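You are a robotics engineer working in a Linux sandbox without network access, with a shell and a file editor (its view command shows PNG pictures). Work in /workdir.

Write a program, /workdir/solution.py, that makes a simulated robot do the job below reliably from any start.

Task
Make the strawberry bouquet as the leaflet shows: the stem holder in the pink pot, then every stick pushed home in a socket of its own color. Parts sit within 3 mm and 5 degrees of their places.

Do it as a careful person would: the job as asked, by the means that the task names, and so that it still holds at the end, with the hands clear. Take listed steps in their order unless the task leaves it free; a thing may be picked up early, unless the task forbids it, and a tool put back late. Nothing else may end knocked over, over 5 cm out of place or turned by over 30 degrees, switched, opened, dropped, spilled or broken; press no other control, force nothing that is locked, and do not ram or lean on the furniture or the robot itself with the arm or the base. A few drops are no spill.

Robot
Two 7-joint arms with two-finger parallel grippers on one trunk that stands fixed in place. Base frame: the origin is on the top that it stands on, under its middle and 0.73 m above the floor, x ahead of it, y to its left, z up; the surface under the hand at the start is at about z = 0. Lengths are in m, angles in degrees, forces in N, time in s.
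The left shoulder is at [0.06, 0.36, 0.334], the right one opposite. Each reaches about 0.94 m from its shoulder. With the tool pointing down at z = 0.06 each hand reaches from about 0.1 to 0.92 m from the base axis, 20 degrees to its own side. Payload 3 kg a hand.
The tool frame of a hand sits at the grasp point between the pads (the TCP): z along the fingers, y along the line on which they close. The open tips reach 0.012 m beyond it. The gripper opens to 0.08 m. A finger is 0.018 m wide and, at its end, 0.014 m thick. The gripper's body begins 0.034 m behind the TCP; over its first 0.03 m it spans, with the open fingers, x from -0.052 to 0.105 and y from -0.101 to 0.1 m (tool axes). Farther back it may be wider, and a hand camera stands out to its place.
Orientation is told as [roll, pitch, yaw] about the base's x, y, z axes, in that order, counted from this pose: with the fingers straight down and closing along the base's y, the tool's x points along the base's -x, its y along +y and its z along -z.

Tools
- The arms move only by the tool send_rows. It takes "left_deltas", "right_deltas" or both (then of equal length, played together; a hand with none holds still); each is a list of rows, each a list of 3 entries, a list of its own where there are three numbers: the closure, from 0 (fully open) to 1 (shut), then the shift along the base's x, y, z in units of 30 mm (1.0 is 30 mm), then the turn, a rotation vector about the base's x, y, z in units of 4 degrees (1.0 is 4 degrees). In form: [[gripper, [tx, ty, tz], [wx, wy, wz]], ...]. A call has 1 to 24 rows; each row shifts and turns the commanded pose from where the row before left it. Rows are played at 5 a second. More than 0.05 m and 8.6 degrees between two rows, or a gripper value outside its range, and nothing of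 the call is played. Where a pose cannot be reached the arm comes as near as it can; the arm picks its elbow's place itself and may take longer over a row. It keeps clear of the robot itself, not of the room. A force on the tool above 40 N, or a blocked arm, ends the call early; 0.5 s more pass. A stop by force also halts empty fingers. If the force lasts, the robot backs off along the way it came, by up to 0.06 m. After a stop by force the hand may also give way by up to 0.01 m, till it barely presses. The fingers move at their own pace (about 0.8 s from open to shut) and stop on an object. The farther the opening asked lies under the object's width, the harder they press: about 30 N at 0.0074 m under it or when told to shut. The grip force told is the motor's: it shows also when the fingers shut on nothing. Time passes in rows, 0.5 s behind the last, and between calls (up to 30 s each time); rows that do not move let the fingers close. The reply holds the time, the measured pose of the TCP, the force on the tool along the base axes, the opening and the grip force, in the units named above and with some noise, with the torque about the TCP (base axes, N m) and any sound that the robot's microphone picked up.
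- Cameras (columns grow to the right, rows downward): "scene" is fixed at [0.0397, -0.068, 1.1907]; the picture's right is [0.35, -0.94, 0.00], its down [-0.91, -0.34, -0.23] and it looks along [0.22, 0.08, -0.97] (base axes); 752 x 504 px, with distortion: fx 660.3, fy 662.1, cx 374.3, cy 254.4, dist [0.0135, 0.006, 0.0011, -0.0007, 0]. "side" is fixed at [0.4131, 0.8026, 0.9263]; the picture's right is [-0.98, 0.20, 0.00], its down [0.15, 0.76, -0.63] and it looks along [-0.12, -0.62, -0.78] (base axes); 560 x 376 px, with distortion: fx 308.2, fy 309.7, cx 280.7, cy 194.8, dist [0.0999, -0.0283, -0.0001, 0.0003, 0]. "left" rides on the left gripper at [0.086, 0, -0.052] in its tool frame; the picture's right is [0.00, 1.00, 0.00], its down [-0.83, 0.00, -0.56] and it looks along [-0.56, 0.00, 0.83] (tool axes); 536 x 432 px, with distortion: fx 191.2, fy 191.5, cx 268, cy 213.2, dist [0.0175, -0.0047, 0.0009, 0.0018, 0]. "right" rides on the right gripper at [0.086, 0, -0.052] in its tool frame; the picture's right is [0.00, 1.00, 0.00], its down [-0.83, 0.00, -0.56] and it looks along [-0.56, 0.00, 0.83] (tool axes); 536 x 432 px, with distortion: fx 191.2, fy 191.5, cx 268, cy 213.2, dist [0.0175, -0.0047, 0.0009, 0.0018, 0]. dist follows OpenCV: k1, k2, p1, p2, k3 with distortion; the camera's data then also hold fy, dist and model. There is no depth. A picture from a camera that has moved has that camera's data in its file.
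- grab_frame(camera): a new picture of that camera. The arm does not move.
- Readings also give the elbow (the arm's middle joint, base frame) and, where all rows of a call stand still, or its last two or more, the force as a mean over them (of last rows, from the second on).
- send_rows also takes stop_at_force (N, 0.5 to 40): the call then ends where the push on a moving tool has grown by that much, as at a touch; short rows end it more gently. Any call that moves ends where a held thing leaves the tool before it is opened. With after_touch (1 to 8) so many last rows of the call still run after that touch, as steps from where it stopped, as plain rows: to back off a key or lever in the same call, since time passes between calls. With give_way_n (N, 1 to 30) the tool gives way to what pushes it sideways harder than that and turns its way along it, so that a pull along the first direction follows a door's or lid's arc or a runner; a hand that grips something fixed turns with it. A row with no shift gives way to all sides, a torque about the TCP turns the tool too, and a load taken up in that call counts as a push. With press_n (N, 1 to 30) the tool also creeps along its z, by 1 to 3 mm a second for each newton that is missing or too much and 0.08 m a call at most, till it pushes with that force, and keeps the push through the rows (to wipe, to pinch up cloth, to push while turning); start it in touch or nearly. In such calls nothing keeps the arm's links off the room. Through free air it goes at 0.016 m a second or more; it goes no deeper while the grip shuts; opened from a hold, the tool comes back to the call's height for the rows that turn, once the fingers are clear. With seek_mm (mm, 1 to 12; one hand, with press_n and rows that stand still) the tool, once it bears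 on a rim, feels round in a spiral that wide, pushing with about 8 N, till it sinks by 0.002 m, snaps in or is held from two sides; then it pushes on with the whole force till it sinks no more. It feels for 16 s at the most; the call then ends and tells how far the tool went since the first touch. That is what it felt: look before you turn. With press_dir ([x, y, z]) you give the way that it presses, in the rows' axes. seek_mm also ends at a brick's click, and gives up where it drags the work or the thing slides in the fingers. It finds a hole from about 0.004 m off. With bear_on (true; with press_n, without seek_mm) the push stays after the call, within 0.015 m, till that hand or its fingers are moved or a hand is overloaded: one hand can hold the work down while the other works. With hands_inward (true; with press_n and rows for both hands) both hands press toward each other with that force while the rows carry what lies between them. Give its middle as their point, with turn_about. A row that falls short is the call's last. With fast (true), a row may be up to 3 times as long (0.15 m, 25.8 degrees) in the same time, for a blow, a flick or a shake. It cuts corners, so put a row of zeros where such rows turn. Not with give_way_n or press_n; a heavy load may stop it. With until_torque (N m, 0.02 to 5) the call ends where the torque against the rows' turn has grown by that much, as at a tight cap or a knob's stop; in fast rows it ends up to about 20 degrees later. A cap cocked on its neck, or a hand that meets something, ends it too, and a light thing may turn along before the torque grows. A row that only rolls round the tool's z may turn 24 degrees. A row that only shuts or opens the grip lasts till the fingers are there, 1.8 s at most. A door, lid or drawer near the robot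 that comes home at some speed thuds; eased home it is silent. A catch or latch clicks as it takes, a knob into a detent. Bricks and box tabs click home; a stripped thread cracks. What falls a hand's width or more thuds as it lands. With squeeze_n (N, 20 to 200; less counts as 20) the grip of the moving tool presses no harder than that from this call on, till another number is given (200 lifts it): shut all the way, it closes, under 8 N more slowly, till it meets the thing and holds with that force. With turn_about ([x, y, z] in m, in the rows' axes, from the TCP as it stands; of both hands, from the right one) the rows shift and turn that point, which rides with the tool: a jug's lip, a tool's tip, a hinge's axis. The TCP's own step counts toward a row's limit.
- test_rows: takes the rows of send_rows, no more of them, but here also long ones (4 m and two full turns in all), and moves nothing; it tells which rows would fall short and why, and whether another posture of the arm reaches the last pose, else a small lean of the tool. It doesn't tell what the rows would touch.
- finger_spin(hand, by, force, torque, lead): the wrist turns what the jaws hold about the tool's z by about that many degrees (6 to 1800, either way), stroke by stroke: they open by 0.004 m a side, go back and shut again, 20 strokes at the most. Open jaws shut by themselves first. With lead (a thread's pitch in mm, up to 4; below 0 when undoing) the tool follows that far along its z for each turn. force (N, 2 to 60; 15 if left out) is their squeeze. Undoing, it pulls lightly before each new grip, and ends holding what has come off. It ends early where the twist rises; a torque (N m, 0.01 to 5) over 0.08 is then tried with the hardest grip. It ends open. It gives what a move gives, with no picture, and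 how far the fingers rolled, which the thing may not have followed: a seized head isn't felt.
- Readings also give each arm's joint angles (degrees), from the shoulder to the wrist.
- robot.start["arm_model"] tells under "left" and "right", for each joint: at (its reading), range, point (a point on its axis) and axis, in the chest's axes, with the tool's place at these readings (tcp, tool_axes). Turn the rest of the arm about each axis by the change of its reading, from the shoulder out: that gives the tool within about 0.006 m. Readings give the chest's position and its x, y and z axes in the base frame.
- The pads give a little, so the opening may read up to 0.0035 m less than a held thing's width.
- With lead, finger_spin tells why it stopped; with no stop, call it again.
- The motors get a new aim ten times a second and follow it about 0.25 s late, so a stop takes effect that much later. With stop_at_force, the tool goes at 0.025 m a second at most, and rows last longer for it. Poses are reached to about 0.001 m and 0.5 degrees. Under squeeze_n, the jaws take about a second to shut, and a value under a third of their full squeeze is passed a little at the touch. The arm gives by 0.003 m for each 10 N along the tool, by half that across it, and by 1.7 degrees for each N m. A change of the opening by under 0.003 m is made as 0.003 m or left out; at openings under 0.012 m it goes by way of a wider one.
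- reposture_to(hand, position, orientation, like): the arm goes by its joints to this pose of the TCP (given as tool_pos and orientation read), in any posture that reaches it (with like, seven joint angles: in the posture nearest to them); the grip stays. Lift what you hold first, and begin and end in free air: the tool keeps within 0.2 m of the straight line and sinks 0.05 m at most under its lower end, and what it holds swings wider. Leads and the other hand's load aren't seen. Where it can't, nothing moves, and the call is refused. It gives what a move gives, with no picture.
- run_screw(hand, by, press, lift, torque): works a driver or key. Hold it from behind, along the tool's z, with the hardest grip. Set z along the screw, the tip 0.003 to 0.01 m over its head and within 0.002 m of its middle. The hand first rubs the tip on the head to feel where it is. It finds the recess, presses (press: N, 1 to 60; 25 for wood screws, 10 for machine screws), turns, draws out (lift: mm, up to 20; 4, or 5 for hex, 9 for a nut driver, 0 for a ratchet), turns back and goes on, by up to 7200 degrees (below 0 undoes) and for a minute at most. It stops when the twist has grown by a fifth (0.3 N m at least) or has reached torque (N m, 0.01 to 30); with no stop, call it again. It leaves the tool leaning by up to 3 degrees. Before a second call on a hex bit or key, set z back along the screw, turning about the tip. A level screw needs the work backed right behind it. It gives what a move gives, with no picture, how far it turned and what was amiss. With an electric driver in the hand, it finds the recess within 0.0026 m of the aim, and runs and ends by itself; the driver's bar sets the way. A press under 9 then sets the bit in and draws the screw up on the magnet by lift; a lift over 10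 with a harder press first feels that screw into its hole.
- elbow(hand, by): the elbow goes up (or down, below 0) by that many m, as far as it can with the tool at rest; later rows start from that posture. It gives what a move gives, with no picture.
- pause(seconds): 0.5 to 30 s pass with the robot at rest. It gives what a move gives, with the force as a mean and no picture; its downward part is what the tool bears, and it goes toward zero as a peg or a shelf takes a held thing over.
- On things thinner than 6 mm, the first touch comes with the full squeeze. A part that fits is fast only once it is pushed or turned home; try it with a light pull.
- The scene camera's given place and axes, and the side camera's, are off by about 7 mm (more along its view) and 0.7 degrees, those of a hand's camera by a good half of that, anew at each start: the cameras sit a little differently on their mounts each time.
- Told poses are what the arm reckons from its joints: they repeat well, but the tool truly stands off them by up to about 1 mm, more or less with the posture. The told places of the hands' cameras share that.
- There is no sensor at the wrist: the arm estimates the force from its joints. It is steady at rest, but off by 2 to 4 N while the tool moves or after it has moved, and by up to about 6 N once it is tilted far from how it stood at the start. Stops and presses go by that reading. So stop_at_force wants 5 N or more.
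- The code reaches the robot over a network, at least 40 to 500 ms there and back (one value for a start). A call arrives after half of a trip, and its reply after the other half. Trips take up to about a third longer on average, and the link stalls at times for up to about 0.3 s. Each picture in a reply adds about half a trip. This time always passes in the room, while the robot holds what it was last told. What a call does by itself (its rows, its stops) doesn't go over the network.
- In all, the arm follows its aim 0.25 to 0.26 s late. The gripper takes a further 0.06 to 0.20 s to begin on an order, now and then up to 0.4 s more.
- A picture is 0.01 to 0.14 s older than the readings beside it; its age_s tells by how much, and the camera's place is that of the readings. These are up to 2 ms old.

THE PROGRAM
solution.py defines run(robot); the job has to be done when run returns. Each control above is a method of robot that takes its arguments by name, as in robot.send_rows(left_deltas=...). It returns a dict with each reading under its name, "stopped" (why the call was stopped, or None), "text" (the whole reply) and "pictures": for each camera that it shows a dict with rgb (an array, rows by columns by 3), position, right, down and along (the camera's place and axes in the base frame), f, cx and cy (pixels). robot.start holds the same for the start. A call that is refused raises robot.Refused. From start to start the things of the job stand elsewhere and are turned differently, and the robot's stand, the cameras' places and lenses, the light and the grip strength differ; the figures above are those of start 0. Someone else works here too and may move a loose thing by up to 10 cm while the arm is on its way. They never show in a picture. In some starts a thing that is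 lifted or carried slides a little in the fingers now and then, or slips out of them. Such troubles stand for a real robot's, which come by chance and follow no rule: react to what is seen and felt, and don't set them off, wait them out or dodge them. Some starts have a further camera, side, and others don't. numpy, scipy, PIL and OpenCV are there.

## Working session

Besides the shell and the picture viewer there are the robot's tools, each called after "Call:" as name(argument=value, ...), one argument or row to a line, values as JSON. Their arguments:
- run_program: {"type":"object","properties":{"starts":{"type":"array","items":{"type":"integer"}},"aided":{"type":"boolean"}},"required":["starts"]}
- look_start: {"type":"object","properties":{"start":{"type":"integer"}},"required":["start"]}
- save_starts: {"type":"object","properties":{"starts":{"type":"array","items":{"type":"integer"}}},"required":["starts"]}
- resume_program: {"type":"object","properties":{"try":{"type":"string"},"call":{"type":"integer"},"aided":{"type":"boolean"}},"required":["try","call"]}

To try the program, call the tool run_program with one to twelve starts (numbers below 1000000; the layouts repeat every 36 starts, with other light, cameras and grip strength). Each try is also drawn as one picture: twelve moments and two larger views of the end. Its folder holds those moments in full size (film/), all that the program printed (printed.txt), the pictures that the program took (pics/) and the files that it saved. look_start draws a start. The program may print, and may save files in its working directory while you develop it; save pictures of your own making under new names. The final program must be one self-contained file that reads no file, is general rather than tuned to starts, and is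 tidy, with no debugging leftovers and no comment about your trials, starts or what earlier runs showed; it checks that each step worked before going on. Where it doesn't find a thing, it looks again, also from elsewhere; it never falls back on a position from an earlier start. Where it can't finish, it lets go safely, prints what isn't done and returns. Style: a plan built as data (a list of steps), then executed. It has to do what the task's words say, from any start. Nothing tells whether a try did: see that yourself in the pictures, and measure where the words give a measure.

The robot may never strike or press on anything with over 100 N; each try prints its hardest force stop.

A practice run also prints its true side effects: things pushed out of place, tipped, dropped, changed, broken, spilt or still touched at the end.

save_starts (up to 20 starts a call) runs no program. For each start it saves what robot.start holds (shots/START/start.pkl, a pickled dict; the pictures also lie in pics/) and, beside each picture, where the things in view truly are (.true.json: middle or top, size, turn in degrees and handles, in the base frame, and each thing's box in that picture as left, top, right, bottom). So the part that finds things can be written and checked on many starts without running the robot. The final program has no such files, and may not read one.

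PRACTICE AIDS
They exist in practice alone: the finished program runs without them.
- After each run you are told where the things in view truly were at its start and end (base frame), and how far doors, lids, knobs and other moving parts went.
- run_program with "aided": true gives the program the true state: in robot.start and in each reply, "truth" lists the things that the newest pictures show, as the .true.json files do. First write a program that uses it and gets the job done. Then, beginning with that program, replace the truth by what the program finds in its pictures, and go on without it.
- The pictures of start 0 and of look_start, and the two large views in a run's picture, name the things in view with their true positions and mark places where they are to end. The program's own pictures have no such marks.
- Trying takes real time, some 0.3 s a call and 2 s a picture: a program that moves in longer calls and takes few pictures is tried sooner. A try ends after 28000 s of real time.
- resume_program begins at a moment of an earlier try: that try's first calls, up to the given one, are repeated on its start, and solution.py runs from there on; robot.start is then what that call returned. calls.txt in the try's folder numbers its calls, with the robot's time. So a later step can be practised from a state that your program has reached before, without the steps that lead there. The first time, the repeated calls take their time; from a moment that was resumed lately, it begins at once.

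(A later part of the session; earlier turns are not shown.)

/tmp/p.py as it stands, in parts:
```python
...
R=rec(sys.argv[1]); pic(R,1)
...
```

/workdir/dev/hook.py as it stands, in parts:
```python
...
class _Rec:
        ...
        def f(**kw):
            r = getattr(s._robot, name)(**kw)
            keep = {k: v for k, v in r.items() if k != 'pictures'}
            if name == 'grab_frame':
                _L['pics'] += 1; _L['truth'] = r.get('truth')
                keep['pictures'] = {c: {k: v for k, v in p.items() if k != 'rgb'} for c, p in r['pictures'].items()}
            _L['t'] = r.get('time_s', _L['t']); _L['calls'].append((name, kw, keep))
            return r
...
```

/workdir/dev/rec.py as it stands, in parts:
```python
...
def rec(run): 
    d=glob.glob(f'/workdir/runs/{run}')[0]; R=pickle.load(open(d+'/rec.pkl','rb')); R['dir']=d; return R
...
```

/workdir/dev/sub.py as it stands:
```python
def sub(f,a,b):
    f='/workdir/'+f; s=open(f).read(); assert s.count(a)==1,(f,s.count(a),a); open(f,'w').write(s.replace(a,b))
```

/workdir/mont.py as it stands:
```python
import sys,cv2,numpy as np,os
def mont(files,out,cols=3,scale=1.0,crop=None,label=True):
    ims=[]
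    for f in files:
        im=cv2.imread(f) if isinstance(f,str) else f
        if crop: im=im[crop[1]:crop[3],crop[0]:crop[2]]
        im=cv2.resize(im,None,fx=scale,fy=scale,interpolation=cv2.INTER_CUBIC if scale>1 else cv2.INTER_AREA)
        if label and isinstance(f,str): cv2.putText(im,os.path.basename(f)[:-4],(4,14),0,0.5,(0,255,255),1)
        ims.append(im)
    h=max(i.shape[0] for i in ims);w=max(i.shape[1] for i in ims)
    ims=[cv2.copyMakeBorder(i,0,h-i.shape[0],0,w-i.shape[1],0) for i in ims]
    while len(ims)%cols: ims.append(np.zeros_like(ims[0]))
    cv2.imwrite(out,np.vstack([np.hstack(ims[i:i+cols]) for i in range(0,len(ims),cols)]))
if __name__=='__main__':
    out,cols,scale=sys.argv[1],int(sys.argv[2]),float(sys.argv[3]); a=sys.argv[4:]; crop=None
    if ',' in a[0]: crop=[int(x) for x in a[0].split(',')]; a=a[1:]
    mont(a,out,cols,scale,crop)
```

```bash
cd /workdir && cat src/e_find.py; cat dev/rec.py; cat dev/env.py 2>/dev/null | head -40
```

```text
# ---------------------------------------------------------------------------- finding the things

CELL = 4 * MM
TABLE_WIDTH = 1.24
FLOOR_PLAN = np.stack(np.meshgrid(np.arange(0, 0.9, CELL), np.arange(-0.9, 0.9, CELL), [0], indexing="ij"), -1)[:, :, 0]


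def layer(views, height, colours, masks=None, plan=FLOOR_PLAN):
    """A map of how much the views agree on each of the colours at this height."""
    shades = [SHADE[colour] for colour in colours]
    return fuse(views, plan + EZ * height, lambda view, pixels: sample(view.shares[..., shades], pixels)
                .reshape(pixels.shape[:-1] + (-1,)), masks).astype(np.float32)


def contrast(image, inside, outside):
    """The image's mean over one stencil less its mean over another, at every place."""
    return cv2.filter2D(image, -1, (inside / inside.sum() - outside / outside.sum()).astype(np.float32),
                        borderType=cv2.BORDER_CONSTANT)


def match(image, stencils, reach, yaws, allowed):
    """Where, and how turned, stencils(x, y) give the most contrast: (contrast, frame)."""
    cells = np.arange(-int(reach / CELL), int(reach / CELL) + 1) * CELL
    x, y = np.meshgrid(cells, cells, indexing="ij")
    best = (-1, None)
    for yaw in yaws:
        scores = contrast(image, *stencils(x * np.cos(yaw) + y * np.sin(yaw), y * np.cos(yaw) - x * np.sin(yaw))) * allowed
        cell = np.unravel_index(np.argmax(scores), scores.shape)
        if scores[cell] > best[0]:
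            best = (scores[cell], pose(FLOOR_PLAN[cell], spin(2, yaw)))
    return best


def band(x, y, inner, outer):
    return (np.hypot(x, y) >= inner) & (np.hypot(x, y) < outer)


def green_extent(views):
    """How far the table's green is seen to reach: (right, left, front)."""
    green, xs, ys = np.minimum(layer(views, 0, ["table"])[..., 0], 0.4), FLOOR_PLAN[:, 0, 0], FLOOR_PLAN[0, :, 1]
    ahead, aside = (ndimage.gaussian_filter1d(green.mean(axis), 2, order=1) for axis in (1, 0))
    front = xs[np.argmin(ahead * (xs > 0.55))]
    left = ys[np.argmin(aside - np.interp(ys - TABLE_WIDTH, ys, aside, 0))]
    return left - TABLE_WIDTH, left, front


class Table:
    """What is known of the table: the walls to its right and front, and the things on it."""

    def __init__(self, right, left, front):
        self.right, self.left, self.front = right, left, front
        self.pot = self.holder = self.leaflet = None
        self.racks, self.sticks = [], []
        self.middle = np.array([front - 0.745, left - 0.583, 0])  # where the robot's base would stand in front of it
        # The next workplace, to the left, has a tray and a leaflet of its own.
        self.next_door = [make_block(pose([front - 0.505, left + 0.125, 0]), (0.29, 0.22)),
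                          make_leaflet(pose([front - 0.228, left + 0.265, 0]))]

    def inside(self, points, margin=0.0):
        return (points[..., 1] > self.right + margin) & (points[..., 1] < self.left - margin) & (points[..., 0] < self.front - margin)

    def fixed_gap(self, points):
        return np.min([points[..., 2], points[..., 1] - self.right, self.front - points[..., 0]], 0)

    def things(self, *ignored):
        every = [self.pot, self.holder, self.leaflet, *self.racks, *self.sticks, *self.next_door]
        return [thing for thing in every if thing and thing not in ignored]

    def obstacles(self, *ignored):
        return np.vstack([thing.balls() for thing in self.things(*ignored)])

    def unseen(self):
        """A roof over the room that things may take up wherever they stand."""
        foot = self.front - 0.275
        roof = grid(span(0.22, foot - 0.05, 0.02), span(self.right + 0.1, self.left, 0.02), [0.155])
        slope = grid(span(foot, self.front - 0.09, 0.015), span(self.right + 0.2, self.left - 0.2, 0.02), [0])
        bouquet = [stick.position + rings([(0.04, 0.01), (0.08, 0.01)], 16) for stick in self.sticks if stick.socket is not None]
        return balls(np.vstack([roof, slope + np.outer(slope[:, 0] - foot, 1.5 * EZ)] + bouquet), 0.01)

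    @property
    def seated(self):
        return (self.holder is not None and norm((self.holder.position - self.pot.position)[:2]) < 8 * MM
                and abs(self.holder.position[2] - HOLDER_SEAT) < 3 * MM)

    def free_sockets(self, kind):
        taken = [stick.socket for stick in self.sticks]
        return [socket for socket, (wanted, _) in enumerate(SOCKETS) if wanted is kind and socket not in taken]

    def planted(self, kind):
        return kind.count - len(self.free_sockets(kind))

    def waiting(self, kind=None):
        return [stick for stick in self.sticks if stick.socket is None and kind in (None, stick.kind)]

    def bouquet(self, kinds):
        """The sticks of these kinds as they will stand."""
        return [Stick(kind, self.home(socket), socket=socket) for socket, (kind, _) in enumerate(SOCKETS) if kind in kinds]

    def remove(self, thing):
        if thing is self.holder:
            self.holder = None
        else:
            self.sticks.remove(thing)

    def home(self, socket):
        return home_in(self.holder, socket)


def find_furniture(table, views):
    """The pot, the racks and the leaflet."""
    on_table = table.inside(FLOOR_PLAN)
    radius, height = POT_RIM
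    score, frame = match(layer(views, height, ["pink"])[..., 0], lambda x, y: (
        band(x, y, radius - 10 * MM, radius), band(x, y, radius + 4 * MM, radius + 14 * MM)), 0.09, [0], on_table)
    if score < 0.12:
        raise Setback("the pot is not in sight")
    table.pot = make_pot(frame)

    wood = layer(views, RACK_HEIGHT, ["wood"])[..., 0]
    for holes in RACK_HOLES:
        def block(x, y):
            beyond = np.maximum(np.abs(x) - holes[0] * RACK_PITCH / 2, np.abs(y) - holes[1] * RACK_PITCH / 2)
            return beyond < 0, (beyond > 0) & (beyond < 0.02)
        score, frame = match(wood, block, 0.17, np.arange(-90, 90, 3) * DEG, on_table)
        if score < 0.25:
            raise Setback("a rack is not in sight")
        table.racks.append(make_block(frame, np.array(holes) * RACK_PITCH))

    def foot(x, y):
        beyond = np.abs(y) - LEAFLET_WIDTH / 2
        return ((x > -0.008) & (x < 0) & (beyond < 0)) | ((np.abs(x) < 0.02) & (beyond > 0) & (beyond < 0.04)), \
            (x > 0) & (x < 0.03) & (beyond < 0)
    score, frame = match(layer(views, 0, ["table"])[..., 0], foot, 0.26, np.arange(-40, 41, 2) * DEG,
                         table.inside(FLOOR_PLAN, 0.08) & (FLOOR_PLAN[..., 0] > 0.3))
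    if score < 0.3:
        raise Setback("the leaflet is not in sight")
    table.leaflet = make_leaflet(frame)


def find_holder(table, views, needed):
    """The holder, on the table or in the pot."""
    _, frame = match(layer(views, 5 * MM, ["leaf"])[..., 0], lambda x, y: (
        band(x, y, 0, HOLDER_RADIUS), band(x, y, HOLDER_RADIUS, 0.07)), 0.075, [0], table.inside(FLOOR_PLAN))
    spots = np.vstack([place(mouth, np.outer([-4 * MM, -14 * MM], EZ)) for _, mouth in SOCKETS])
    shades = np.repeat([SHADE[kind.socket_colour] for kind, _ in SOCKETS], 2)
    x, y, yaw = grid(span(-6, 6, 3) * MM, span(-6, 6, 3) * MM, np.arange(-45, 45, 2) * DEG).T
    frames = np.vstack([pose(middle + np.outer(x, EX) + np.outer(y, EY), spin(2, yaw))
                        for middle in (frame[:3, 3], table.pot.position + EZ * HOLDER_SEAT)])
    votes = fuse(views, place(frames, spots), lambda view, pixels: sample(view.shares, pixels))
    scores = votes[:, np.arange(len(spots)), shades].mean(1)
    if scores.max() < needed:
        raise Setback("the stem holder is not in sight")
    table.holder = make_holder(frames[np.argmax(scores)])


class StickSearch:
    """Finds the sticks one by one, the surest first; what is explained no longer counts as evidence."""

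    def __init__(self, table, views, in_hand):
        self.table, self.views, self.in_hand = table, views, in_hand
        self.masks = [view.open.copy() for view in views]
        self.explain(table.pot.position + rings([POT_RIM, (0.05, 0)]))
        for thing in filter(None, [table.leaflet, table.holder] + table.next_door):
            for solid in thing.solids:
                if solid.colour != "leaf":
                    self.explain(place(thing.frame, solid.points))

    def explain(self, points):
        for view, mask in zip(self.views, self.masks):
            view.paint(mask, points, 1)

    def missing(self, kind):
        return kind.count - sum(thing.kind is kind for thing in self.table.sticks + self.in_hand)

    def head_votes(self, sticks):
        """How much of each stick's head shows in its colour."""
        spots = np.array([place(stick.frame, stick.core) for stick in sticks])
        votes = fuse(self.views, spots, lambda view, pixels: sample(view.shares, pixels), self.masks)
        return votes[np.arange(len(sticks)), :, [SHADE[stick.kind.colour] for stick in sticks]].mean(1)

    def shaft_votes(self, kind, head, axes):
        """How much a shaft shows behind the head, for each direction."""
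        spots = head - axes[:, None] * span(28 * MM, kind.length - 4 * MM, 8 * MM)[:, None]
        votes = fuse(nearest_views(self.views, head), spots, lambda view, pixels: sample(view.ridges, pixels))
        return np.sort(votes, 1)[:, :int(0.85 * votes.shape[1])].mean(1)

    def settle(self, stick):
        """The guess, turned and fitted to the pictures."""
        if stick.kind.flat:
            turned = [Stick(stick.kind, stick.frame @ pose(axes=spin(2, roll)), stick.racked, stick.socket)
                      for roll in np.arange(0, 180, 10) * DEG]
            stick = turned[np.argmax(self.head_votes(turned))]
        fit([stick], nearest_views(self.views, stick.position), (4, 2.5, 1.5))
        return stick

    def standing_guesses(self):
        guesses = [Stick(kind, self.table.home(socket), socket=socket)
                   for socket, (kind, _) in enumerate(SOCKETS) if self.table.seated]
        for rack, holes in zip(self.table.racks, RACK_HOLES):
            feet = grid(*[(np.arange(count) - (count - 1) / 2) * RACK_PITCH for count in holes], [RACK_FLOOR])
            guesses += [Stick(kind, rack.frame @ pose(foot + EZ * kind.length), racked=True)
                        for foot in feet for kind in KINDS]
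        return [self.settle(stick) for stick, vote in zip(guesses, self.head_votes(guesses)) if vote > 0.12]

    def loose_guesses(self):
        table, count = self.table, 6000
        near_table = (FLOOR_PLAN[0, :, 1] > table.right) & (FLOOR_PLAN[0, :, 1] < table.left + 0.15)
        plan = FLOOR_PLAN[FLOOR_PLAN[:, 0, 0] < table.front][:, near_table]
        heights = np.arange(6, 120, 8) * MM
        axes = heading(np.arange(count) * np.pi * (3 - 5 ** 0.5), np.arcsin(np.linspace(-0.65, 1, count)))
        x, y = np.meshgrid(*[np.arange(-8, 9) * CELL] * 2)
        kinds = [kind for kind in KINDS if self.missing(kind)]
        maps = [layer(self.views, height, [kind.colour for kind in kinds], self.masks, plan) for height in heights if kinds]
        for index, kind in enumerate(kinds):
            scores = np.array([contrast(one[..., index], band(x, y, 0, 14 * MM), band(x, y, 0.022, 0.032))
                               + cv2.blur(one[..., index], (5, 5)) for one in maps]) / 2
            peaks = np.argwhere((scores == ndimage.maximum_filter(scores, (5, 7, 7))) & (scores > 0.15))
            for level, row, column in sorted(peaks, key=lambda peak: -scores[tuple(peak)])[:self.missing(kind) + 4]:
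                head = plan[row, column] + EZ * heights[level]
                possible = axes[head[2] - axes[:, 2] * kind.length > -6 * MM]
                votes, tried = self.shaft_votes(kind, head, possible), []
                enough = 0.7 * votes.max()
                while len(tried) < 4 and votes.max() > enough:
                    axis = possible[np.argmax(votes)]
                    votes[possible @ axis > np.cos(12 * DEG)] = 0
                    tried.append(self.settle(Stick(kind, pose(head, axes_from(axis)))))
                yield from tried

    def take_best(self, guesses, needed, wanted=lambda stick: True):
        """Takes over the guesses that the pictures bear out well enough."""
        sharp = {stick: 1 if stick.standing else np.sqrt(support(stick, nearest_views(self.views, stick.position)).prod())
                 for stick in guesses}
        while guesses := [stick for stick in guesses if self.missing(stick.kind) and wanted(stick)
                          and all(norm(stick.position - found.position) > 0.018 for found in self.table.sticks)]:
            scores = self.head_votes(guesses) * [sharp[stick] for stick in guesses]
            if scores.max() < needed:
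                return
            best = guesses[np.argmax(scores)]
            self.table.sticks.append(best)
            self.explain(place(best.frame, best.solids[0].points))

    def run(self, earlier):
        """It takes less to believe in as many planted sticks as the earlier table had."""
        standing = self.standing_guesses()
        self.take_best(standing, 0.45)
        self.take_best(standing, 0.15, lambda stick: not stick.racked and self.table.planted(stick.kind) < earlier.planted(stick.kind))
        self.take_best(list(self.loose_guesses()), 0.12)


def read_table(views, in_hand, earlier):
    """A model of the table from the pictures of a survey; the cameras are trued up on the way."""
    table = Table(*green_extent(views))
    cameras = list({view.camera: None for view in views})
    find_furniture(table, views)
    things = [table.pot, table.leaflet] + table.racks
    fit(things, views, (7, 5, 3, 2), things + cameras)
    if all(thing.kind for thing in in_hand):
        find_holder(table, views, 0.07 if earlier.planted(KINDS[1]) else 0.15)  # planted sticks hide much of it
        fit([table.holder], views, (3, 2, 1.5))
    StickSearch(table, views, in_hand).run(earlier)
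    found = table.things(*table.next_door)
    fit(found, views, (2, 1.5), found + cameras + [view.wobble for view in views])
    return table


exec(open('/workdir/dev/env.py').read())
def rec(run): 
    d=glob.glob(f'/workdir/runs/{run}')[0]; R=pickle.load(open(d+'/rec.pkl','rb')); R['dir']=d; return R
KBY={k.colour:k for k in KINDS}
def pic(R,i):
    if 'P' not in R:
        R['P']=[None]+[next(iter(rep['pictures'].items())) for c,kw,rep in R['calls'] if c=='grab_frame']
        R['F']=[None]+[f for f in sorted(glob.glob(R['dir']+'/pics/*.png')) if not f.split('/')[-1].startswith('000')]
    p=dict(R['P'][i][1]); p['rgb']=cv2.imread(R['F'][i])[...,::-1].copy(); return p
def mkview(R,d):
    c=Camera(); c.frame=d['cam']; c.green=d['green']; p=pic(R,d['pic']); v=View(p,c); v.told=d['told']; v.shaded=d.get('shaded',False); v.open=cv2.imdecode(d['open'],0).astype('f4'); v.rgb=cv2.undistort(p['rgb'],v.lens,np.array(p['dist'])); v.pic=d['pic']; return v
def mkthing(d):
    t=make_holder(d['frame']) if d['name']=='holder' else make_pot(d['frame']) if d['name']=='pot' else Stick(KBY[d['name']],d['frame'],d['racked'],d['socket'])
    t.hinge=d['hinge']; t.leeway=d['leeway']; return t
def events(R,what,pics=None): return [e for e in R['events'] if e['what']==what and (pics is None or e['views'][-1]['pic'] in pics)]
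def show(R,e,size=110,scale=3,gain=1.3,which='after'):
    v=mkview(R,e['views'][-1]); t=mkthing(e[which]); im=draw(v,[t],scale,gain=gain)
    px=v.project(t.balls()[:,:3])[0].clip(0,[535,431]); c=((px.min(0)+px.max(0))/2).clip(size,[536-size,432-size]).astype(int)
    im=im[(c[1]-size)*scale:(c[1]+size)*scale,(c[0]-size)*scale:(c[0]+size)*scale].copy(); cv2.putText(im,'%s#%d'%(e['what'],v.pic),(4,16),0,.6,(0,255,255),2); return im
def table_of(e):
    T=Table(*e['walls']); T.pot=make_pot(e['pot']); T.holder=make_holder(e['holder']) if e['holder'] is not None else None; T.leaflet=make_leaflet(e['leaflet'])
    T.racks=[make_block(f,np.array(h)*RACK_PITCH) for f,h in zip(e['racks'],RACK_HOLES)]; T.sticks=[Stick(KINDS[i],f,r,s) for i,f,r,s in e['sticks']]; return T
def readings(R,n):
    return next(rep for c,kw,rep in R['calls'][:n][::-1] if c!='grab_frame')
class _Replay:
    class Refused(Exception): pass
    def __init__(s,R): s.R=R; s.start=R['start']
    def grab_frame(s,camera): return dict(pictures={camera:pic(s.R,s.n)})
def survey_of(R,e,fresh=False):
    """the views of a recorded survey, the held things and the table before it"""
    P=_Replay(R); W=Job(P); n=0; V=[]
    S=events(R,'survey'); i=[x['calls'] for x in S].index(e['calls'])
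    if i and not fresh:
        for h in HANDS: W.cameras[h].frame,W.cameras[h].green=S[i-1]['cams'][h]
    for h,d in zip(HANDS,e['held']):
        if d: W.hands[h].held=mkthing(d)
    for c,kw,rep in R['calls'][:e['calls']]:
        if c!='grab_frame': W.readings=rep; continue
        n+=1
        if n>=e['pics'][0]:
            P.n=n; v=W.look(W.hands[kw['camera']]); v.paint_balls(v.open,v.bodies,MM); p=pic(R,n); v.rgb=cv2.undistort(p['rgb'],v.lens,np.array(p['dist'])); v.pic=n; v.truth=rep.get('truth'); V.append(v)
    return V,[h.held for h in W.hands.values() if h.held]
import os,sys,time,pickle,glob; sys.path.insert(0,'/workdir')
from lib0 import truth
from mont import mont
for _f in sorted(glob.glob('/workdir/src/*.py')): exec(compile(open(_f).read(),_f,'exec'))
np.set_printoptions(precision=3,suppress=True,linewidth=170)
_tb=StickSearch.take_best
def _take_best(s,guesses,needed,*a):
    hv=s.head_votes; n=len(s.table.sticks); last={}
    def rec_(g): v=hv(g); last.update(zip(g,v)); return v
    s.head_votes=rec_; _tb(s,guesses,needed,*a); del s.head_votes
    for x in s.table.sticks[n:]: x.score=last[x]*(1 if x.standing else np.sqrt(support(x,nearest_views(s.views,x.position)).prod()))
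    s.table.rest=getattr(s.table,'rest',[])+[(needed,max([v for x,v in last.items() if x not in s.table.sticks and x.standing and all(norm(x.position-f.position)>.018 for f in s.table.sticks)],default=0))]
StickSearch.take_best=_take_best
def survey_views(k):
    st,out=pickle.load(open(f'/workdir/data/{k}.pkl','rb'))
    cams={h:Camera() for h in('left','right','scene','side')}; V=[]
    arms={h:Arm(h,st) for h in HANDS}
    E={h:(camera_frame(st['pictures'][h])-pose(st[h+'_tool_pos'],Rotation.from_euler('xyz',st[h+'_orientation'],degrees=True).as_matrix()@TOOL_DOWN)@CAMERA_MOUNT)[:3,3] for h in HANDS}
    for h,p,r in out:
        v=View(p,cams[h]); v.rgb=cv2.undistort(p['rgb'],v.lens,p['dist']); v.name=h
        if h in HANDS: v.told=shifted(v.told,-E[h])
        if h in HANDS:
            v.hide_gripper(v.told@invert(CAMERA_MOUNT),r[h+'_opening'])
            for a in arms.values():
                b=a.balls(np.array(r[a.name+'_joint angles'])*DEG*a.sense,.08)
                v.paint_balls(v.open,b if a.name!=h else b[:15])
            v.paint_balls(v.open,POLE)
        V.append(v)
    return st,[v for v in V if v.name in HANDS],cams,[v for v in V if v.name not in HANDS]
def draw(v,things,scale=2,reach=2,gain=1.3):
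    im=cv2.resize(np.clip(v.rgb[...,::-1]*gain*(.6+.4*v.open[...,None]),0,255).astype('u1'),None,fx=scale,fy=scale,interpolation=cv2.INTER_CUBIC)
    for t in things:
        S=sight(v,t,reach);P,N,o,tr=[np.concatenate([getattr(x,a) for x in S]) for a in('points','normals','offsets','trust')]; px=v.project(place(t.frame,P))[0]
        for p,n,oo,x in zip(px,N,o,tr):
            q=np.clip((p+.5)*scale-.5,-999,9999).round().astype(int)
            cv2.circle(im,(int(q[0]),int(q[1])),1 if scale>1.5 else 0,(0,255,0) if x>.5 and abs(oo)<1 else (0,255,255) if x>.5 else (255,60,0),-1)
    return im
def load_table(k):
    d=pickle.load(open(f'/workdir/data/T{k}.pkl','rb')); T=Table(*d['walls'])
    T.pot=make_pot(d['pot']);T.holder=make_holder(d['holder']);T.leaflet=make_leaflet(d['leaflet'])
```

```bash
cd /workdir && grep -n -B14 -m1 "no way to meet" runs/034_start149/log.txt | cut -c1-170; echo ------; grep -n "DRAW\|SURVEY\|INSERT\|Setback\|Another" runs/034_start153/log.txt | cut -c1-120 | head -50
```

```text
272-1059     see#140 pot  ev 0.65 [] d [-0.4,-0.1,0.1] 0deg 
273-1059     see#140 holder  ev 0.37 [] d [-0.2,0.0,-0.1] 0deg 
274-1062     hold#141 was 0.49 ev 0.50 [.58,.34,.73] dtip [0.7,0.7,0.5] 
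275-1062     see#141 pot  ev 0.68 [] d [0.1,-0.6,0.0] 0deg 
276-1062     see#141 holder  ev 0.36 [] d [-0.2,0.1,-0.1] 0deg 
277-1062     off [-0.2,-0.1,5.4] ang 0.3
278-1066     touch short 8.6
279-1069     stands#142 True ev 0.62 [.69,.5,.72] lean 2.8  
280-1069   PICK left pink [.245,-.023,.016] set [55,-70,300,0,2,0,9] cost 6.5 exit 2 call 578
281-1091     see#143 pink  ev 0.69 [.64,.8,.83] d [-0.3,0.5,-0.8] 0deg 
282-1096     shut 2.5 of 4.0 grips 35.5 0.1
283-1119     see#144 pink NOT SEEN ev 0.01 [.05,.21,.05] d [0.0,0.0,0.0] 0deg 
284-1119     see#144 pink  ev 0.50 [.5,.51,.5] d [41.7,23.7,-55.7] 86deg 
285-Another way is needed: the stick has turned in the fingers.
286:Another way is needed: the hands find no way to meet.
------
1:47 SURVEY pics 1-14 sticks 17 loose 8 planted 0 seated False
2:47 DRAW left [.252,.106,.0] by [.022,-.037,.0] at [.03,-.053,.066] cost 0.3 call 37
5:135 SURVEY pics 16-29 sticks 17 loose 8 planted 0 seated False
22:226   INSERT left 0 cost 0.0 call 126
36:263   INSERT left 3 cost 0.1 call 145
53:316   INSERT right 2 cost 0.0 call 172
55:Another way is needed: the stick has slid in the fingers.
57:324   INSERT right 2 cost 0.0 call 178
74:387   INSERT right 1 cost 0.1 call 212
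94:475   INSERT left 4 cost 0.1 call 256
108:515   INSERT right 7 cost 0.0 call 277
122:555   INSERT left 8 cost 0.0 call 299
140:615   INSERT left 6 cost 0.0 call 332
158:679   INSERT left 5 cost 0.2 call 368
174:731   INSERT right 13 cost 0.1 call 393
188:773   INSERT right 11 cost 0.2 call 416
202:808   INSERT left 10 cost 0.2 call 435
216:844   INSERT right 9 cost 0.2 call 454
230:879   INSERT left 16 cost 0.1 call 472
232:Another way is needed: the stick has slid in the fingers.
234:888   INSERT left 16 cost 0.1 call 479
248:920   INSERT left 15 cost 0.2 call 497
265:984   INSERT right 14 cost 0.2 call 531
275:Setback: no socket for a pink strawberry can be reached.
276:1064 SURVEY pics 129-142 sticks 17 loose 1 planted 16 seated True
277:Setback: no socket for a pink strawberry can be reached.
278:1119 SURVEY pics 143-156 sticks 17 loose 1 planted 16 seated True
279:Setback: no socket for a pink strawberry can be reached.
280:1177 SURVEY pics 157-170 sticks 17 loose 1 planted 16 seated True
281:Setback: no socket for a pink strawberry can be reached.
282:1232 SURVEY pics 171-184 sticks 17 loose 1 planted 16 seated True
283:Setback: no socket for a pink strawberry can be reached.
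284:1282 SURVEY pics 185-198 sticks 17 loose 1 planted 16 seated True
285:Setback: no socket for a pink strawberry can be reached.
286:1334 SURVEY pics 199-212 sticks 17 loose 1 planted 16 seated True
287:Setback: no socket for a pink strawberry can be reached.
288:1389 SURVEY pics 213-226 sticks 17 loose 1 planted 16 seated True
289:Setback: no socket for a pink strawberry can be reached.
290:1450 SURVEY pics 227-240 sticks 17 loose 1 planted 16 seated True
291:Setback: no socket for a pink strawberry can be reached.
292:1504 SURVEY pics 241-254 sticks 17 loose 1 planted 16 seated True
293:Setback: no socket for a pink strawberry can be reached.
294:1555 SURVEY pics 255-268 sticks 17 loose 1 planted 16 seated True
295:Setback: no socket for a pink strawberry can be reached.
296:1608 SURVEY pics 269-282 sticks 17 loose 1 planted 16 seated True
297:Setback: no socket for a pink strawberry can be reached.
298:1663 SURVEY pics 283-296 sticks 17 loose 1 planted 16 seated True
299:Setback: no socket for a pink strawberry can be reached.
300:1719 SURVEY pics 297-310 sticks 17 loose 1 planted 16 seated True
301:Setback: no socket for a pink strawberry can be reached.
```

```bash
cd /workdir && grep -v "see#.* pot\|see#.* holder\|touch short\|  off " runs/034_start154/log.txt | cut -c1-135 | sed -n '1,400p' | awk '/white|Setback|Another|SURVEY|shut|SET DOWN|DRAG|stop/' | head -130
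```

```text
49 SURVEY pics 1-14 sticks 17 loose 7 planted 0 seated False
73     shut 7.2 of 7.0 grips 0.2 33.0
125 SURVEY pics 16-29 sticks 17 loose 7 planted 0 seated False
146     shut 13.7 of 16.0 grips 25.5 0.1
156   SET DOWN [.284,-.048,.095] call 95
179     shut 31.7 of 35.0 grips 17.9 0.1
206   PICK left white [.278,-.219,.12] set [0,-10,315,0,4,0,8] cost 0.6 exit 1 call 122
212     see#38 white  ev 0.59 [.64,.5,.77] d [-0.2,1.3,1.2] 1deg 
217     shut 32.7 of 35.0 grips 18.4 0.0
239   PICK left white [.23,-.151,.016] set [32,101,174,0,0,1,9] cost 4.3 exit 1 call 139
250     see#43 white  ev 0.55 [.41,.83,.5] d [0.0,1.1,-1.2] 1deg 
256     shut 2.7 of 4.0 grips 25.4 0.1
271     see#44 white NOT SEEN ev 0.37 [.27,.55,.85] d [0.0,0.0,0.0] 0deg 
271     see#44 white  ev 0.49 [.47,.54,.84] d [-2.1,2.9,0.6] 1deg 
271   TAKE right white [.333,-.044,.368] set [0,10,180,0,4,0,8] cost 1.0 exit None call 154
279     shut 33.3 of 35.0 grips 20.7 18.5
307   PICK left white [.188,-.219,.016] set [32,-85,-34,1,6,0,9] cost 5.1 exit 1 call 174
320     see#49 white  ev 0.77 [.72,.87,.83] d [1.0,-0.3,0.6] 1deg 
326     shut 2.9 of 4.0 grips 25.3 0.1
348     see#50 white NOT SEEN ev 0.31 [.21,.5,.52] d [0.0,0.0,0.0] 0deg 
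348     see#50 white  ev 0.46 [.44,.5,.58] d [-0.9,3.7,3.1] 1deg 
348   TAKE right white [.461,.09,.358] set [0,-30,90,0,4,0,8] cost 2.8 exit None call 194
355     shut 32.1 of 35.0 grips 20.7 17.2
Setback: the stick in the right hand cannot be made out.
441 SURVEY pics 55-68 sticks 16 loose 5 planted 3 seated True
Another way is needed: the stick has slid in the fingers.
Another way is needed: the stick has slid in the fingers.
Another way is needed: the stick has slid in the fingers.
Another way is needed: the stick has slid in the fingers.
Another way is needed: the stick has slid in the fingers.
Another way is needed: the stick has slid in the fingers.
Another way is needed: the stick has slid in the fingers.
Another way is needed: the stick has slid in the fingers.
Another way is needed: the stick has slid in the fingers.
Another way is needed: the stick has slid in the fingers.
Another way is needed: the stick has slid in the fingers.
Another way is needed: the stick does not find its socket.
Another way is needed: the stick finds no bottom.
548     see#99 white NOT SEEN ev 0.04 [.23,.1,.86] d [0.0,0.0,0.0] 0deg 
548     see#99 white  ev 0.45 [.28,.8,.86] d [-0.9,-2.3,-1.0] 42deg 
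Another way is needed: the stick has turned in the fingers.
564     see#101 white NOT SEEN ev 0.05 [.2,.12,.43] d [0.0,0.0,0.0] 0deg 
564     see#101 white  ev 0.54 [.43,.84,.48] d [2.0,2.0,-2.5] 35deg 
Another way is needed: the stick has turned in the fingers.
577     see#103 white NOT SEEN ev 0.04 [.21,.1,.8] d [0.0,0.0,0.0] 0deg 
577     see#103 white  ev 0.39 [.33,.51,.82] d [-8.0,-4.4,-4.1] 88deg 
Another way is needed: the stick has turned in the fingers.
593     see#105 white NOT SEEN ev 0.26 [.32,.2,.5] d [0.0,0.0,0.0] 0deg 
593     see#105 white  ev 0.44 [.45,.43,.5] d [1.0,-2.6,-2.1] 52deg 
Another way is needed: the stick has turned in the fingers.
606     see#107 white NOT SEEN ev 0.02 [.17,.08,.85] d [0.0,0.0,0.0] 0deg 
606     see#107 white  ev 0.40 [.16,.88,.85] d [0.6,-0.1,-0.1] 4deg 
606   TAKE left white [.414,-.05,.354] set [55,-90,240,0,2,0,9] cost 5.4 exit None call 385
613     shut 0.0 of 4.0 grips 0.1 19.5
Setback: the left hand did not get hold.
681 SURVEY pics 108-121 sticks 16 loose 5 planted 3 seated True
698     see#122 white  ev 0.58 [.44,.85,.66] d [0.1,1.1,-0.5] 2deg 
698   TAKE left white [.357,.007,.364] set [55,-110,225,0,2,0,9] cost 5.4 exit None call 442
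Setback: the left hand met something on its way in.
765 SURVEY pics 123-136 sticks 16 loose 5 planted 3 seated True
784     see#137 white NOT SEEN ev 0.17 [.23,.18,.5] d [0.0,0.0,0.0] 0deg 
784     see#137 white  ev 0.42 [.48,.3,.5] d [-5.0,1.5,-0.1] 2deg 
784   TAKE left white [.446,-.089,.38] set [55,110,30,0,2,0,9] cost 5.4 exit None call 497
792     shut 0.0 of 4.0 grips 0.0 19.3
Setback: the left hand did not get hold.
857 SURVEY pics 138-151 sticks 16 loose 5 planted 3 seated True
874     see#152 white NOT SEEN ev 0.02 [.22,.07,.85] d [0.0,0.0,0.0] 0deg 
874     see#152 white  ev 0.44 [.31,.68,.85] d [0.8,1.2,-0.2] 3deg 
874   TAKE left white [.487,-.113,.261] set [55,-90,225,0,2,0,9] cost 5.0 exit None call 554
881     shut 0.0 of 4.0 grips 0.0 19.5
Setback: the left hand did not get hold.
950 SURVEY pics 153-166 sticks 16 loose 5 planted 3 seated True
967     see#167 white NOT SEEN ev 0.03 [.16,.09,.85] d [0.0,0.0,0.0] 0deg 
967     see#167 white  ev 0.44 [.33,.66,.84] d [1.6,0.8,-0.2] 8deg 
967   TAKE left white [.36,-.003,.387] set [55,-90,225,0,2,0,9] cost 5.0 exit None call 612
974     shut 0.0 of 4.0 grips 0.1 19.0
Setback: the left hand did not get hold.
1038 SURVEY pics 168-181 sticks 16 loose 5 planted 3 seated True
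1059     see#182 white NOT SEEN ev 0.19 [.25,.18,.5] d [0.0,0.0,0.0] 0deg 
1059     see#182 white  ev 0.45 [.37,.62,.5] d [0.5,-1.5,-4.8] 8deg 
Another way is needed: the stick has turned in the fingers.
1072     see#184 white NOT SEEN ev 0.18 [.15,.25,.75] d [0.0,0.0,0.0] 0deg 
1072     see#184 white  ev 0.46 [.49,.39,.75] d [-4.2,5.2,-3.4] 1deg 
1072   TAKE left white [.348,.012,.354] set [55,-110,0,0,2,0,9] cost 5.1 exit None call 674
1079     shut 0.0 of 4.0 grips 19.4 18.7
Setback: the left hand did not get hold.
1150 SURVEY pics 185-198 sticks 16 loose 5 planted 3 seated True
1167     see#199 white NOT SEEN ev 0.09 [.16,.16,.8] d [0.0,0.0,0.0] 0deg 
1167     see#199 white  ev 0.62 [.52,.83,.83] d [7.7,2.0,-2.9] 12deg 
Another way is needed: the stick has turned in the fingers.
1178     see#201 white NOT SEEN ev 0.43 [.48,.34,.83] d [0.0,0.0,0.0] 0deg 
1178     see#201 white  ev 0.44 [.5,.34,.83] d [0.2,-0.4,-0.4] 0deg 
1178   TAKE left white [.467,-.044,.301] set [55,-90,210,0,2,0,9] cost 4.6 exit None call 740
1184     shut 0.2 of 4.0 grips 0.1 18.8
Setback: the left hand did not get hold.
1251 SURVEY pics 202-215 sticks 16 loose 5 planted 3 seated True
1268     see#216 white  ev 0.61 [.49,.84,.84] d [0.2,-0.5,-0.1] 0deg 
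1268   TAKE left white [.331,.028,.366] set [55,-90,210,0,2,0,9] cost 5.0 exit None call 798
1274     shut 0.0 of 4.0 grips 18.7 19.1
Setback: the left hand did not get hold.
1335 SURVEY pics 217-230 sticks 16 loose 5 planted 3 seated True
1351     see#231 white  ev 0.64 [.51,.9,.84] d [-0.2,-0.4,-0.7] 0deg 
1351   TAKE left white [.335,-.052,.314] set [55,-90,210,0,2,0,9] cost 4.8 exit None call 850
1357     shut 0.0 of 4.0 grips 0.0 19.3
Setback: the left hand did not get hold.
1418 SURVEY pics 232-245 sticks 16 loose 5 planted 3 seated True
1436     see#246 white  ev 0.55 [.53,.6,.84] d [0.7,0.2,-0.5] 0deg 
1436   TAKE left white [.409,-.098,.314] set [55,-90,210,0,2,0,9] cost 5.0 exit None call 904
1443     shut 0.0 of 4.0 grips 0.1 19.4
Setback: the left hand did not get hold.
1512 SURVEY pics 247-260 sticks 16 loose 5 planted 3 seated True
1527   SET DOWN [.44,-.461,.022] call 961
1591 SURVEY pics 261-274 sticks 17 loose 6 planted 3 seated True
1615     shut 11.6 of 11.4 grips 17.9 0.1
1648     shut 11.6 of 11.4 grips 17.9 0.1
1682     shut 11.6 of 11.4 grips 18.3 0.0
1721     shut 2.3 of 4.0 grips 0.0 40.9
1745     shut 11.8 of 11.4 grips 17.5 21.1
1804     shut 2.7 of 4.0 grips 0.1 25.1
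1827     shut 32.3 of 35.0 grips 17.4 21.0
1868     shut 33.1 of 35.0 grips 18.9 0.0
1911     shut 32.9 of 35.0 grips 0.0 18.6
Setback: the right hand has lost its load.
1966 SURVEY pics 310-323 sticks 17 loose 5 planted 9 seated True
1986     shut 32.5 of 35.0 grips 0.1 19.4
Another way is needed: the stick has slid in the fingers.
2027     shut 32.5 of 35.0 grips 0.0 17.0
2073     shut 31.5 of 35.0 grips 0.1 16.4
Another way is needed: the stick has slid in the fingers.
2121     shut 32.9 of 35.0 grips 0.2 17.6
```

```bash
cd /workdir && sed -n '/^348   TAKE/,/^548 /p' runs/034_start154/log.txt | grep -v "see#.* pot\|see#.* holder" | cut -c1-150 | head -60; cat dev/p.py | head -20; python3 dev/p.py 034_start154 50 51 52 53 54 69
```

```text
348   TAKE right white [.461,.09,.358] set [0,-30,90,0,4,0,8] cost 2.8 exit None call 194
355     shut 32.1 of 35.0 grips 20.7 17.2
368     hold#51 was 0.11 ev 0.38 [.46,.2,.82] at [-0.7,-0.4,6.4] tip [-60.2,1.8,103.6]  dtip [-4.6,1.1,1.6] 
369     hold#52 was 0.11 ev 0.42 [.53,.21,.84] at [1.4,-1.0,4.7] tip [-59.5,-1.5,101.0]  dtip [-3.9,-2.1,-1.0] 
371     hold#53 was 0.10 ev 0.39 [.41,.36,.79] at [4.7,-0.8,2.1] tip [-60.4,1.6,95.6]  dtip [-4.8,1.0,-6.4] 
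373     hold#54 was 0.13 ev 0.38 [.45,.23,.8] at [-1.9,-0.8,6.4] tip [-61.4,9.9,103.0]  dtip [-5.7,9.3,1.0] 
Setback: the stick in the right hand cannot be made out.
441 SURVEY pics 55-68 sticks 16 loose 5 planted 3 seated True
450     hold#69 was 0.12 ev 0.41 [.4,.44,.84] at [2.8,0.0,4.6] tip [-63.0,0.0,97.8]  dtip [-7.3,-0.6,-4.2] TIP
450   INSERT right 2 cost 0.0 call 261
455     hold#70 was 0.42 ev 0.60 [.54,.73,.79] dtip [10.0,-0.2,6.3] TIP
Another way is needed: the stick has slid in the fingers.
458     hold#71 was 0.39 ev 0.51 [.51,.53,.85] at [3.1,-0.9,4.5] tip [-62.2,-5.4,97.8]  dtip [0.7,-5.4,0.0] TIP
458   INSERT right 2 cost -0.0 call 267
459     hold#72 was 0.47 ev 0.60 [.54,.71,.79] dtip [10.3,-0.9,6.4] TIP
Another way is needed: the stick has slid in the fingers.
462     hold#73 was 0.44 ev 0.38 [.45,.24,.75] at [-0.9,-1.8,7.6] tip [-55.4,-18.7,106.3]  dtip [6.8,-13.3,8.5] TIP
462   INSERT right 2 cost -0.0 call 272
464     hold#74 was 0.11 ev 0.41 [.42,.39,.86] dtip [-1.8,-8.4,-3.4] 
Another way is needed: the stick has slid in the fingers.
466     hold#75 was 0.19 ev 0.45 [.37,.6,.77] at [-3.4,-1.5,11.2] tip [-69.5,-23.5,101.4]  dtip [-14.1,-4.8,-4.9] TIP
466   INSERT right 2 cost -0.0 call 277
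468     hold#76 was 0.41 ev 0.49 [.43,.61,.86] dtip [10.5,-4.9,3.2] TIP
Another way is needed: the stick has slid in the fingers.
470     hold#77 was 0.33 ev 0.45 [.5,.36,.86] at [-2.5,-0.9,10.4] tip [-49.4,-27.9,110.7]  dtip [20.1,-4.3,9.2] TIP
470   INSERT right 2 cost -0.0 call 282
472     hold#78 was 0.08 ev 0.21 [.37,.17,.86] dtip [-7.9,8.4,-3.2] TIP
Another way is needed: the stick has slid in the fingers.
476     hold#79 was 0.12 ev 0.38 [.48,.2,.86] at [-2.2,-0.5,10.0] tip [-60.6,-25.2,104.8]  dtip [-11.1,2.7,-5.9] TIP
476   INSERT right 2 cost -0.0 call 288
480     hold#80 was 0.28 ev 0.50 [.5,.51,.86] dtip [12.7,-5.5,5.0] TIP
Another way is needed: the stick has slid in the fingers.
483     hold#81 was 0.35 ev 0.41 [.47,.28,.86] at [-1.6,0.0,9.5] tip [-59.5,-24.8,104.5]  dtip [1.1,0.3,-0.3] TIP
483   INSERT right 2 cost -0.0 call 294
485     hold#82 was 0.36 ev 0.50 [.49,.52,.86] dtip [12.2,-6.6,4.7] TIP
Another way is needed: the stick has slid in the fingers.
488     hold#83 was 0.21 ev 0.43 [.44,.41,.85] at [-1.7,-0.2,9.2] tip [-66.4,-26.9,99.3]  dtip [-6.9,-2.1,-5.2] TIP
488   INSERT right 2 cost -0.0 call 299
489     hold#84 was 0.36 ev 0.55 [.51,.62,.86] dtip [12.0,-7.8,5.1] TIP
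Another way is needed: the stick has slid in the fingers.
492     hold#85 was 0.26 ev 0.41 [.36,.53,.86] at [-1.1,0.2,9.1] tip [-68.2,-20.9,98.8]  dtip [-1.9,6.0,-0.5] TIP
492   INSERT right 2 cost -0.0 call 304
494     hold#86 was 0.47 ev 0.51 [.5,.53,.86] dtip [11.4,-5.5,5.6] TIP
Another way is needed: the stick has slid in the fingers.
497     hold#87 was 0.38 ev 0.53 [.53,.54,.86] at [2.7,-0.1,5.9] tip [-63.3,-19.4,96.8]  dtip [4.9,1.4,-2.1] TIP
497   INSERT right 2 cost -0.0 call 309
499     hold#88 was 0.43 ev 0.56 [.53,.63,.86] dtip [8.5,-6.3,4.5] TIP
Another way is needed: the stick has slid in the fingers.
502     hold#89 was 0.36 ev 0.51 [.49,.55,.73] at [1.9,-0.9,5.8] tip [-64.4,-16.8,97.2]  dtip [-1.0,2.6,0.4] TIP
502   INSERT right 2 cost -0.0 call 314
504     hold#90 was 0.48 ev 0.55 [.55,.54,.82] dtip [11.4,-3.8,6.7] TIP
Another way is needed: the stick has slid in the fingers.
507     hold#91 was 0.40 ev 0.55 [.53,.59,.85] at [4.2,-1.7,3.3] tip [-62.5,-20.8,93.7]  dtip [1.8,-4.0,-3.4] TIP
507   INSERT right 2 cost -0.0 call 319
508     hold#92 was 0.48 ev 0.60 [.55,.69,.8] dtip [1.7,-0.1,1.1] TIP
511     hold#93 was 0.42 ev 0.47 [.49,.41,.79] dtip [0.5,1.4,0.5] 
511     off [-0.5,-0.4,4.0] ang 0.3
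514     touch short 28.1
515     hold#94 was 0.44 ev 0.35 [.4,.27,.77] dtip [8.4,-1.9,5.8] TIP
515     off [0.0,0.9,5.2] ang 0.4
exec(open('dev/rec.py').read())
R=rec(sys.argv[1]); pic(R,1)
ims=[]
for i in map(int,sys.argv[2:]):
    im=cv2.imread(R['F'][i]); cv2.putText(im,'#%d %s'%(i,R['F'][i].split('/')[-1]),(4,16),0,.6,(0,255,255),2); ims.append(im)
from mont import mont
mont(ims,'v/a.png',3 if len(ims)>4 else 2,1.0)
```

View /workdir/v/a.png

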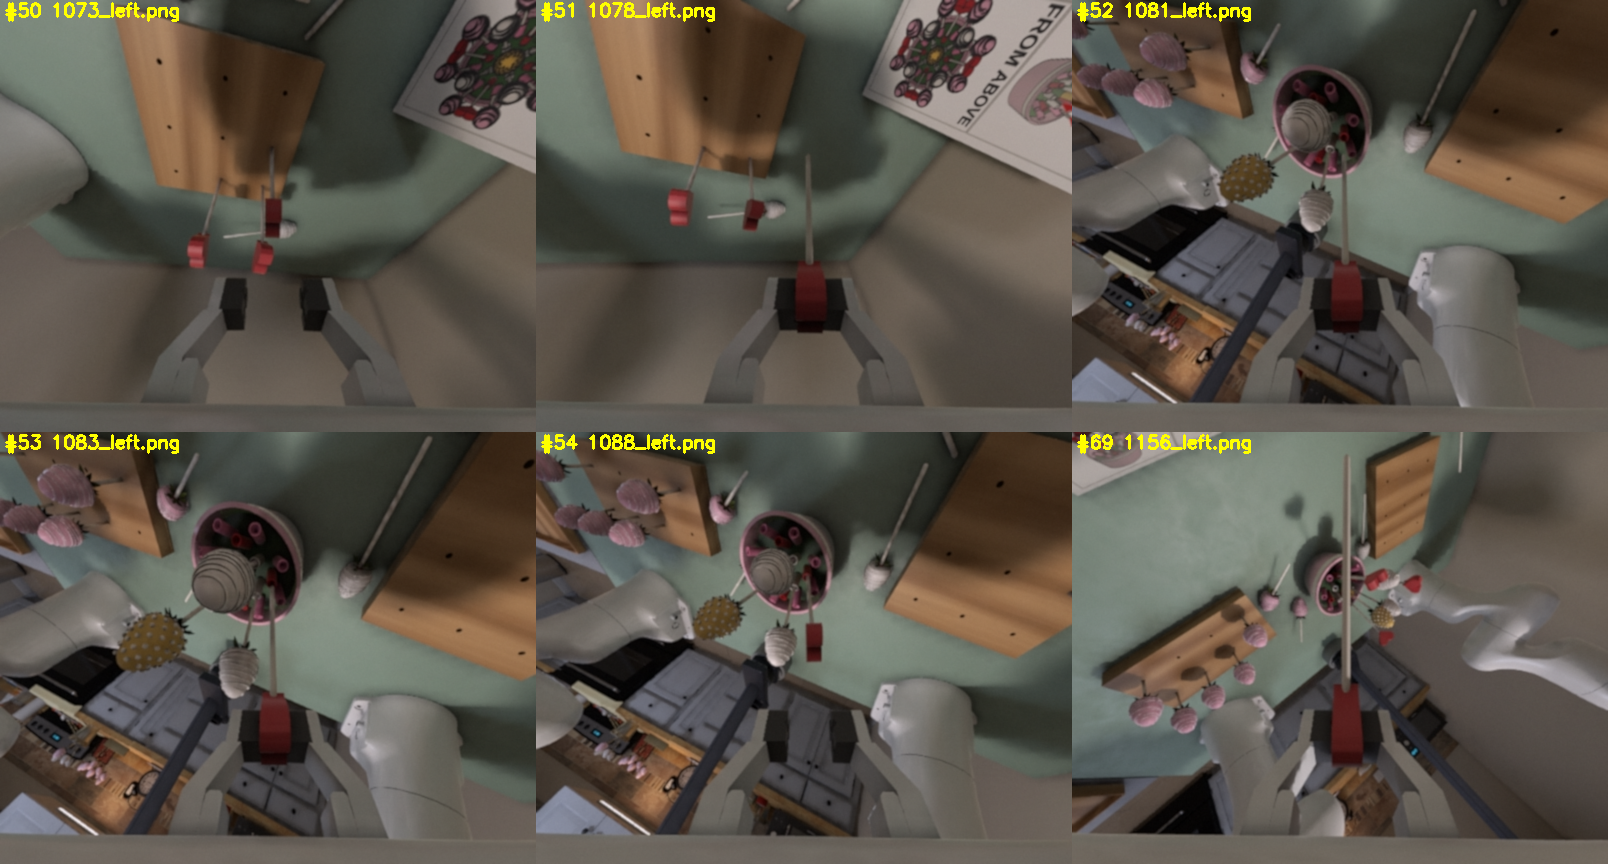

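```bash
cd /workdir && python3 - <<'E'
exec(open('dev/sub.py').read())
sub('dev/rec.py',"sorted(glob.glob(R['dir']+'/pics/*.png')) if","sorted(glob.glob(R['dir']+'/pics/*.png'),key=lambda f:int(f.split('/')[-1].split('_')[0])) if")
E
python3 dev/p.py 034_start154 50 51 52 69 70 122
```

```text
(no output)
```

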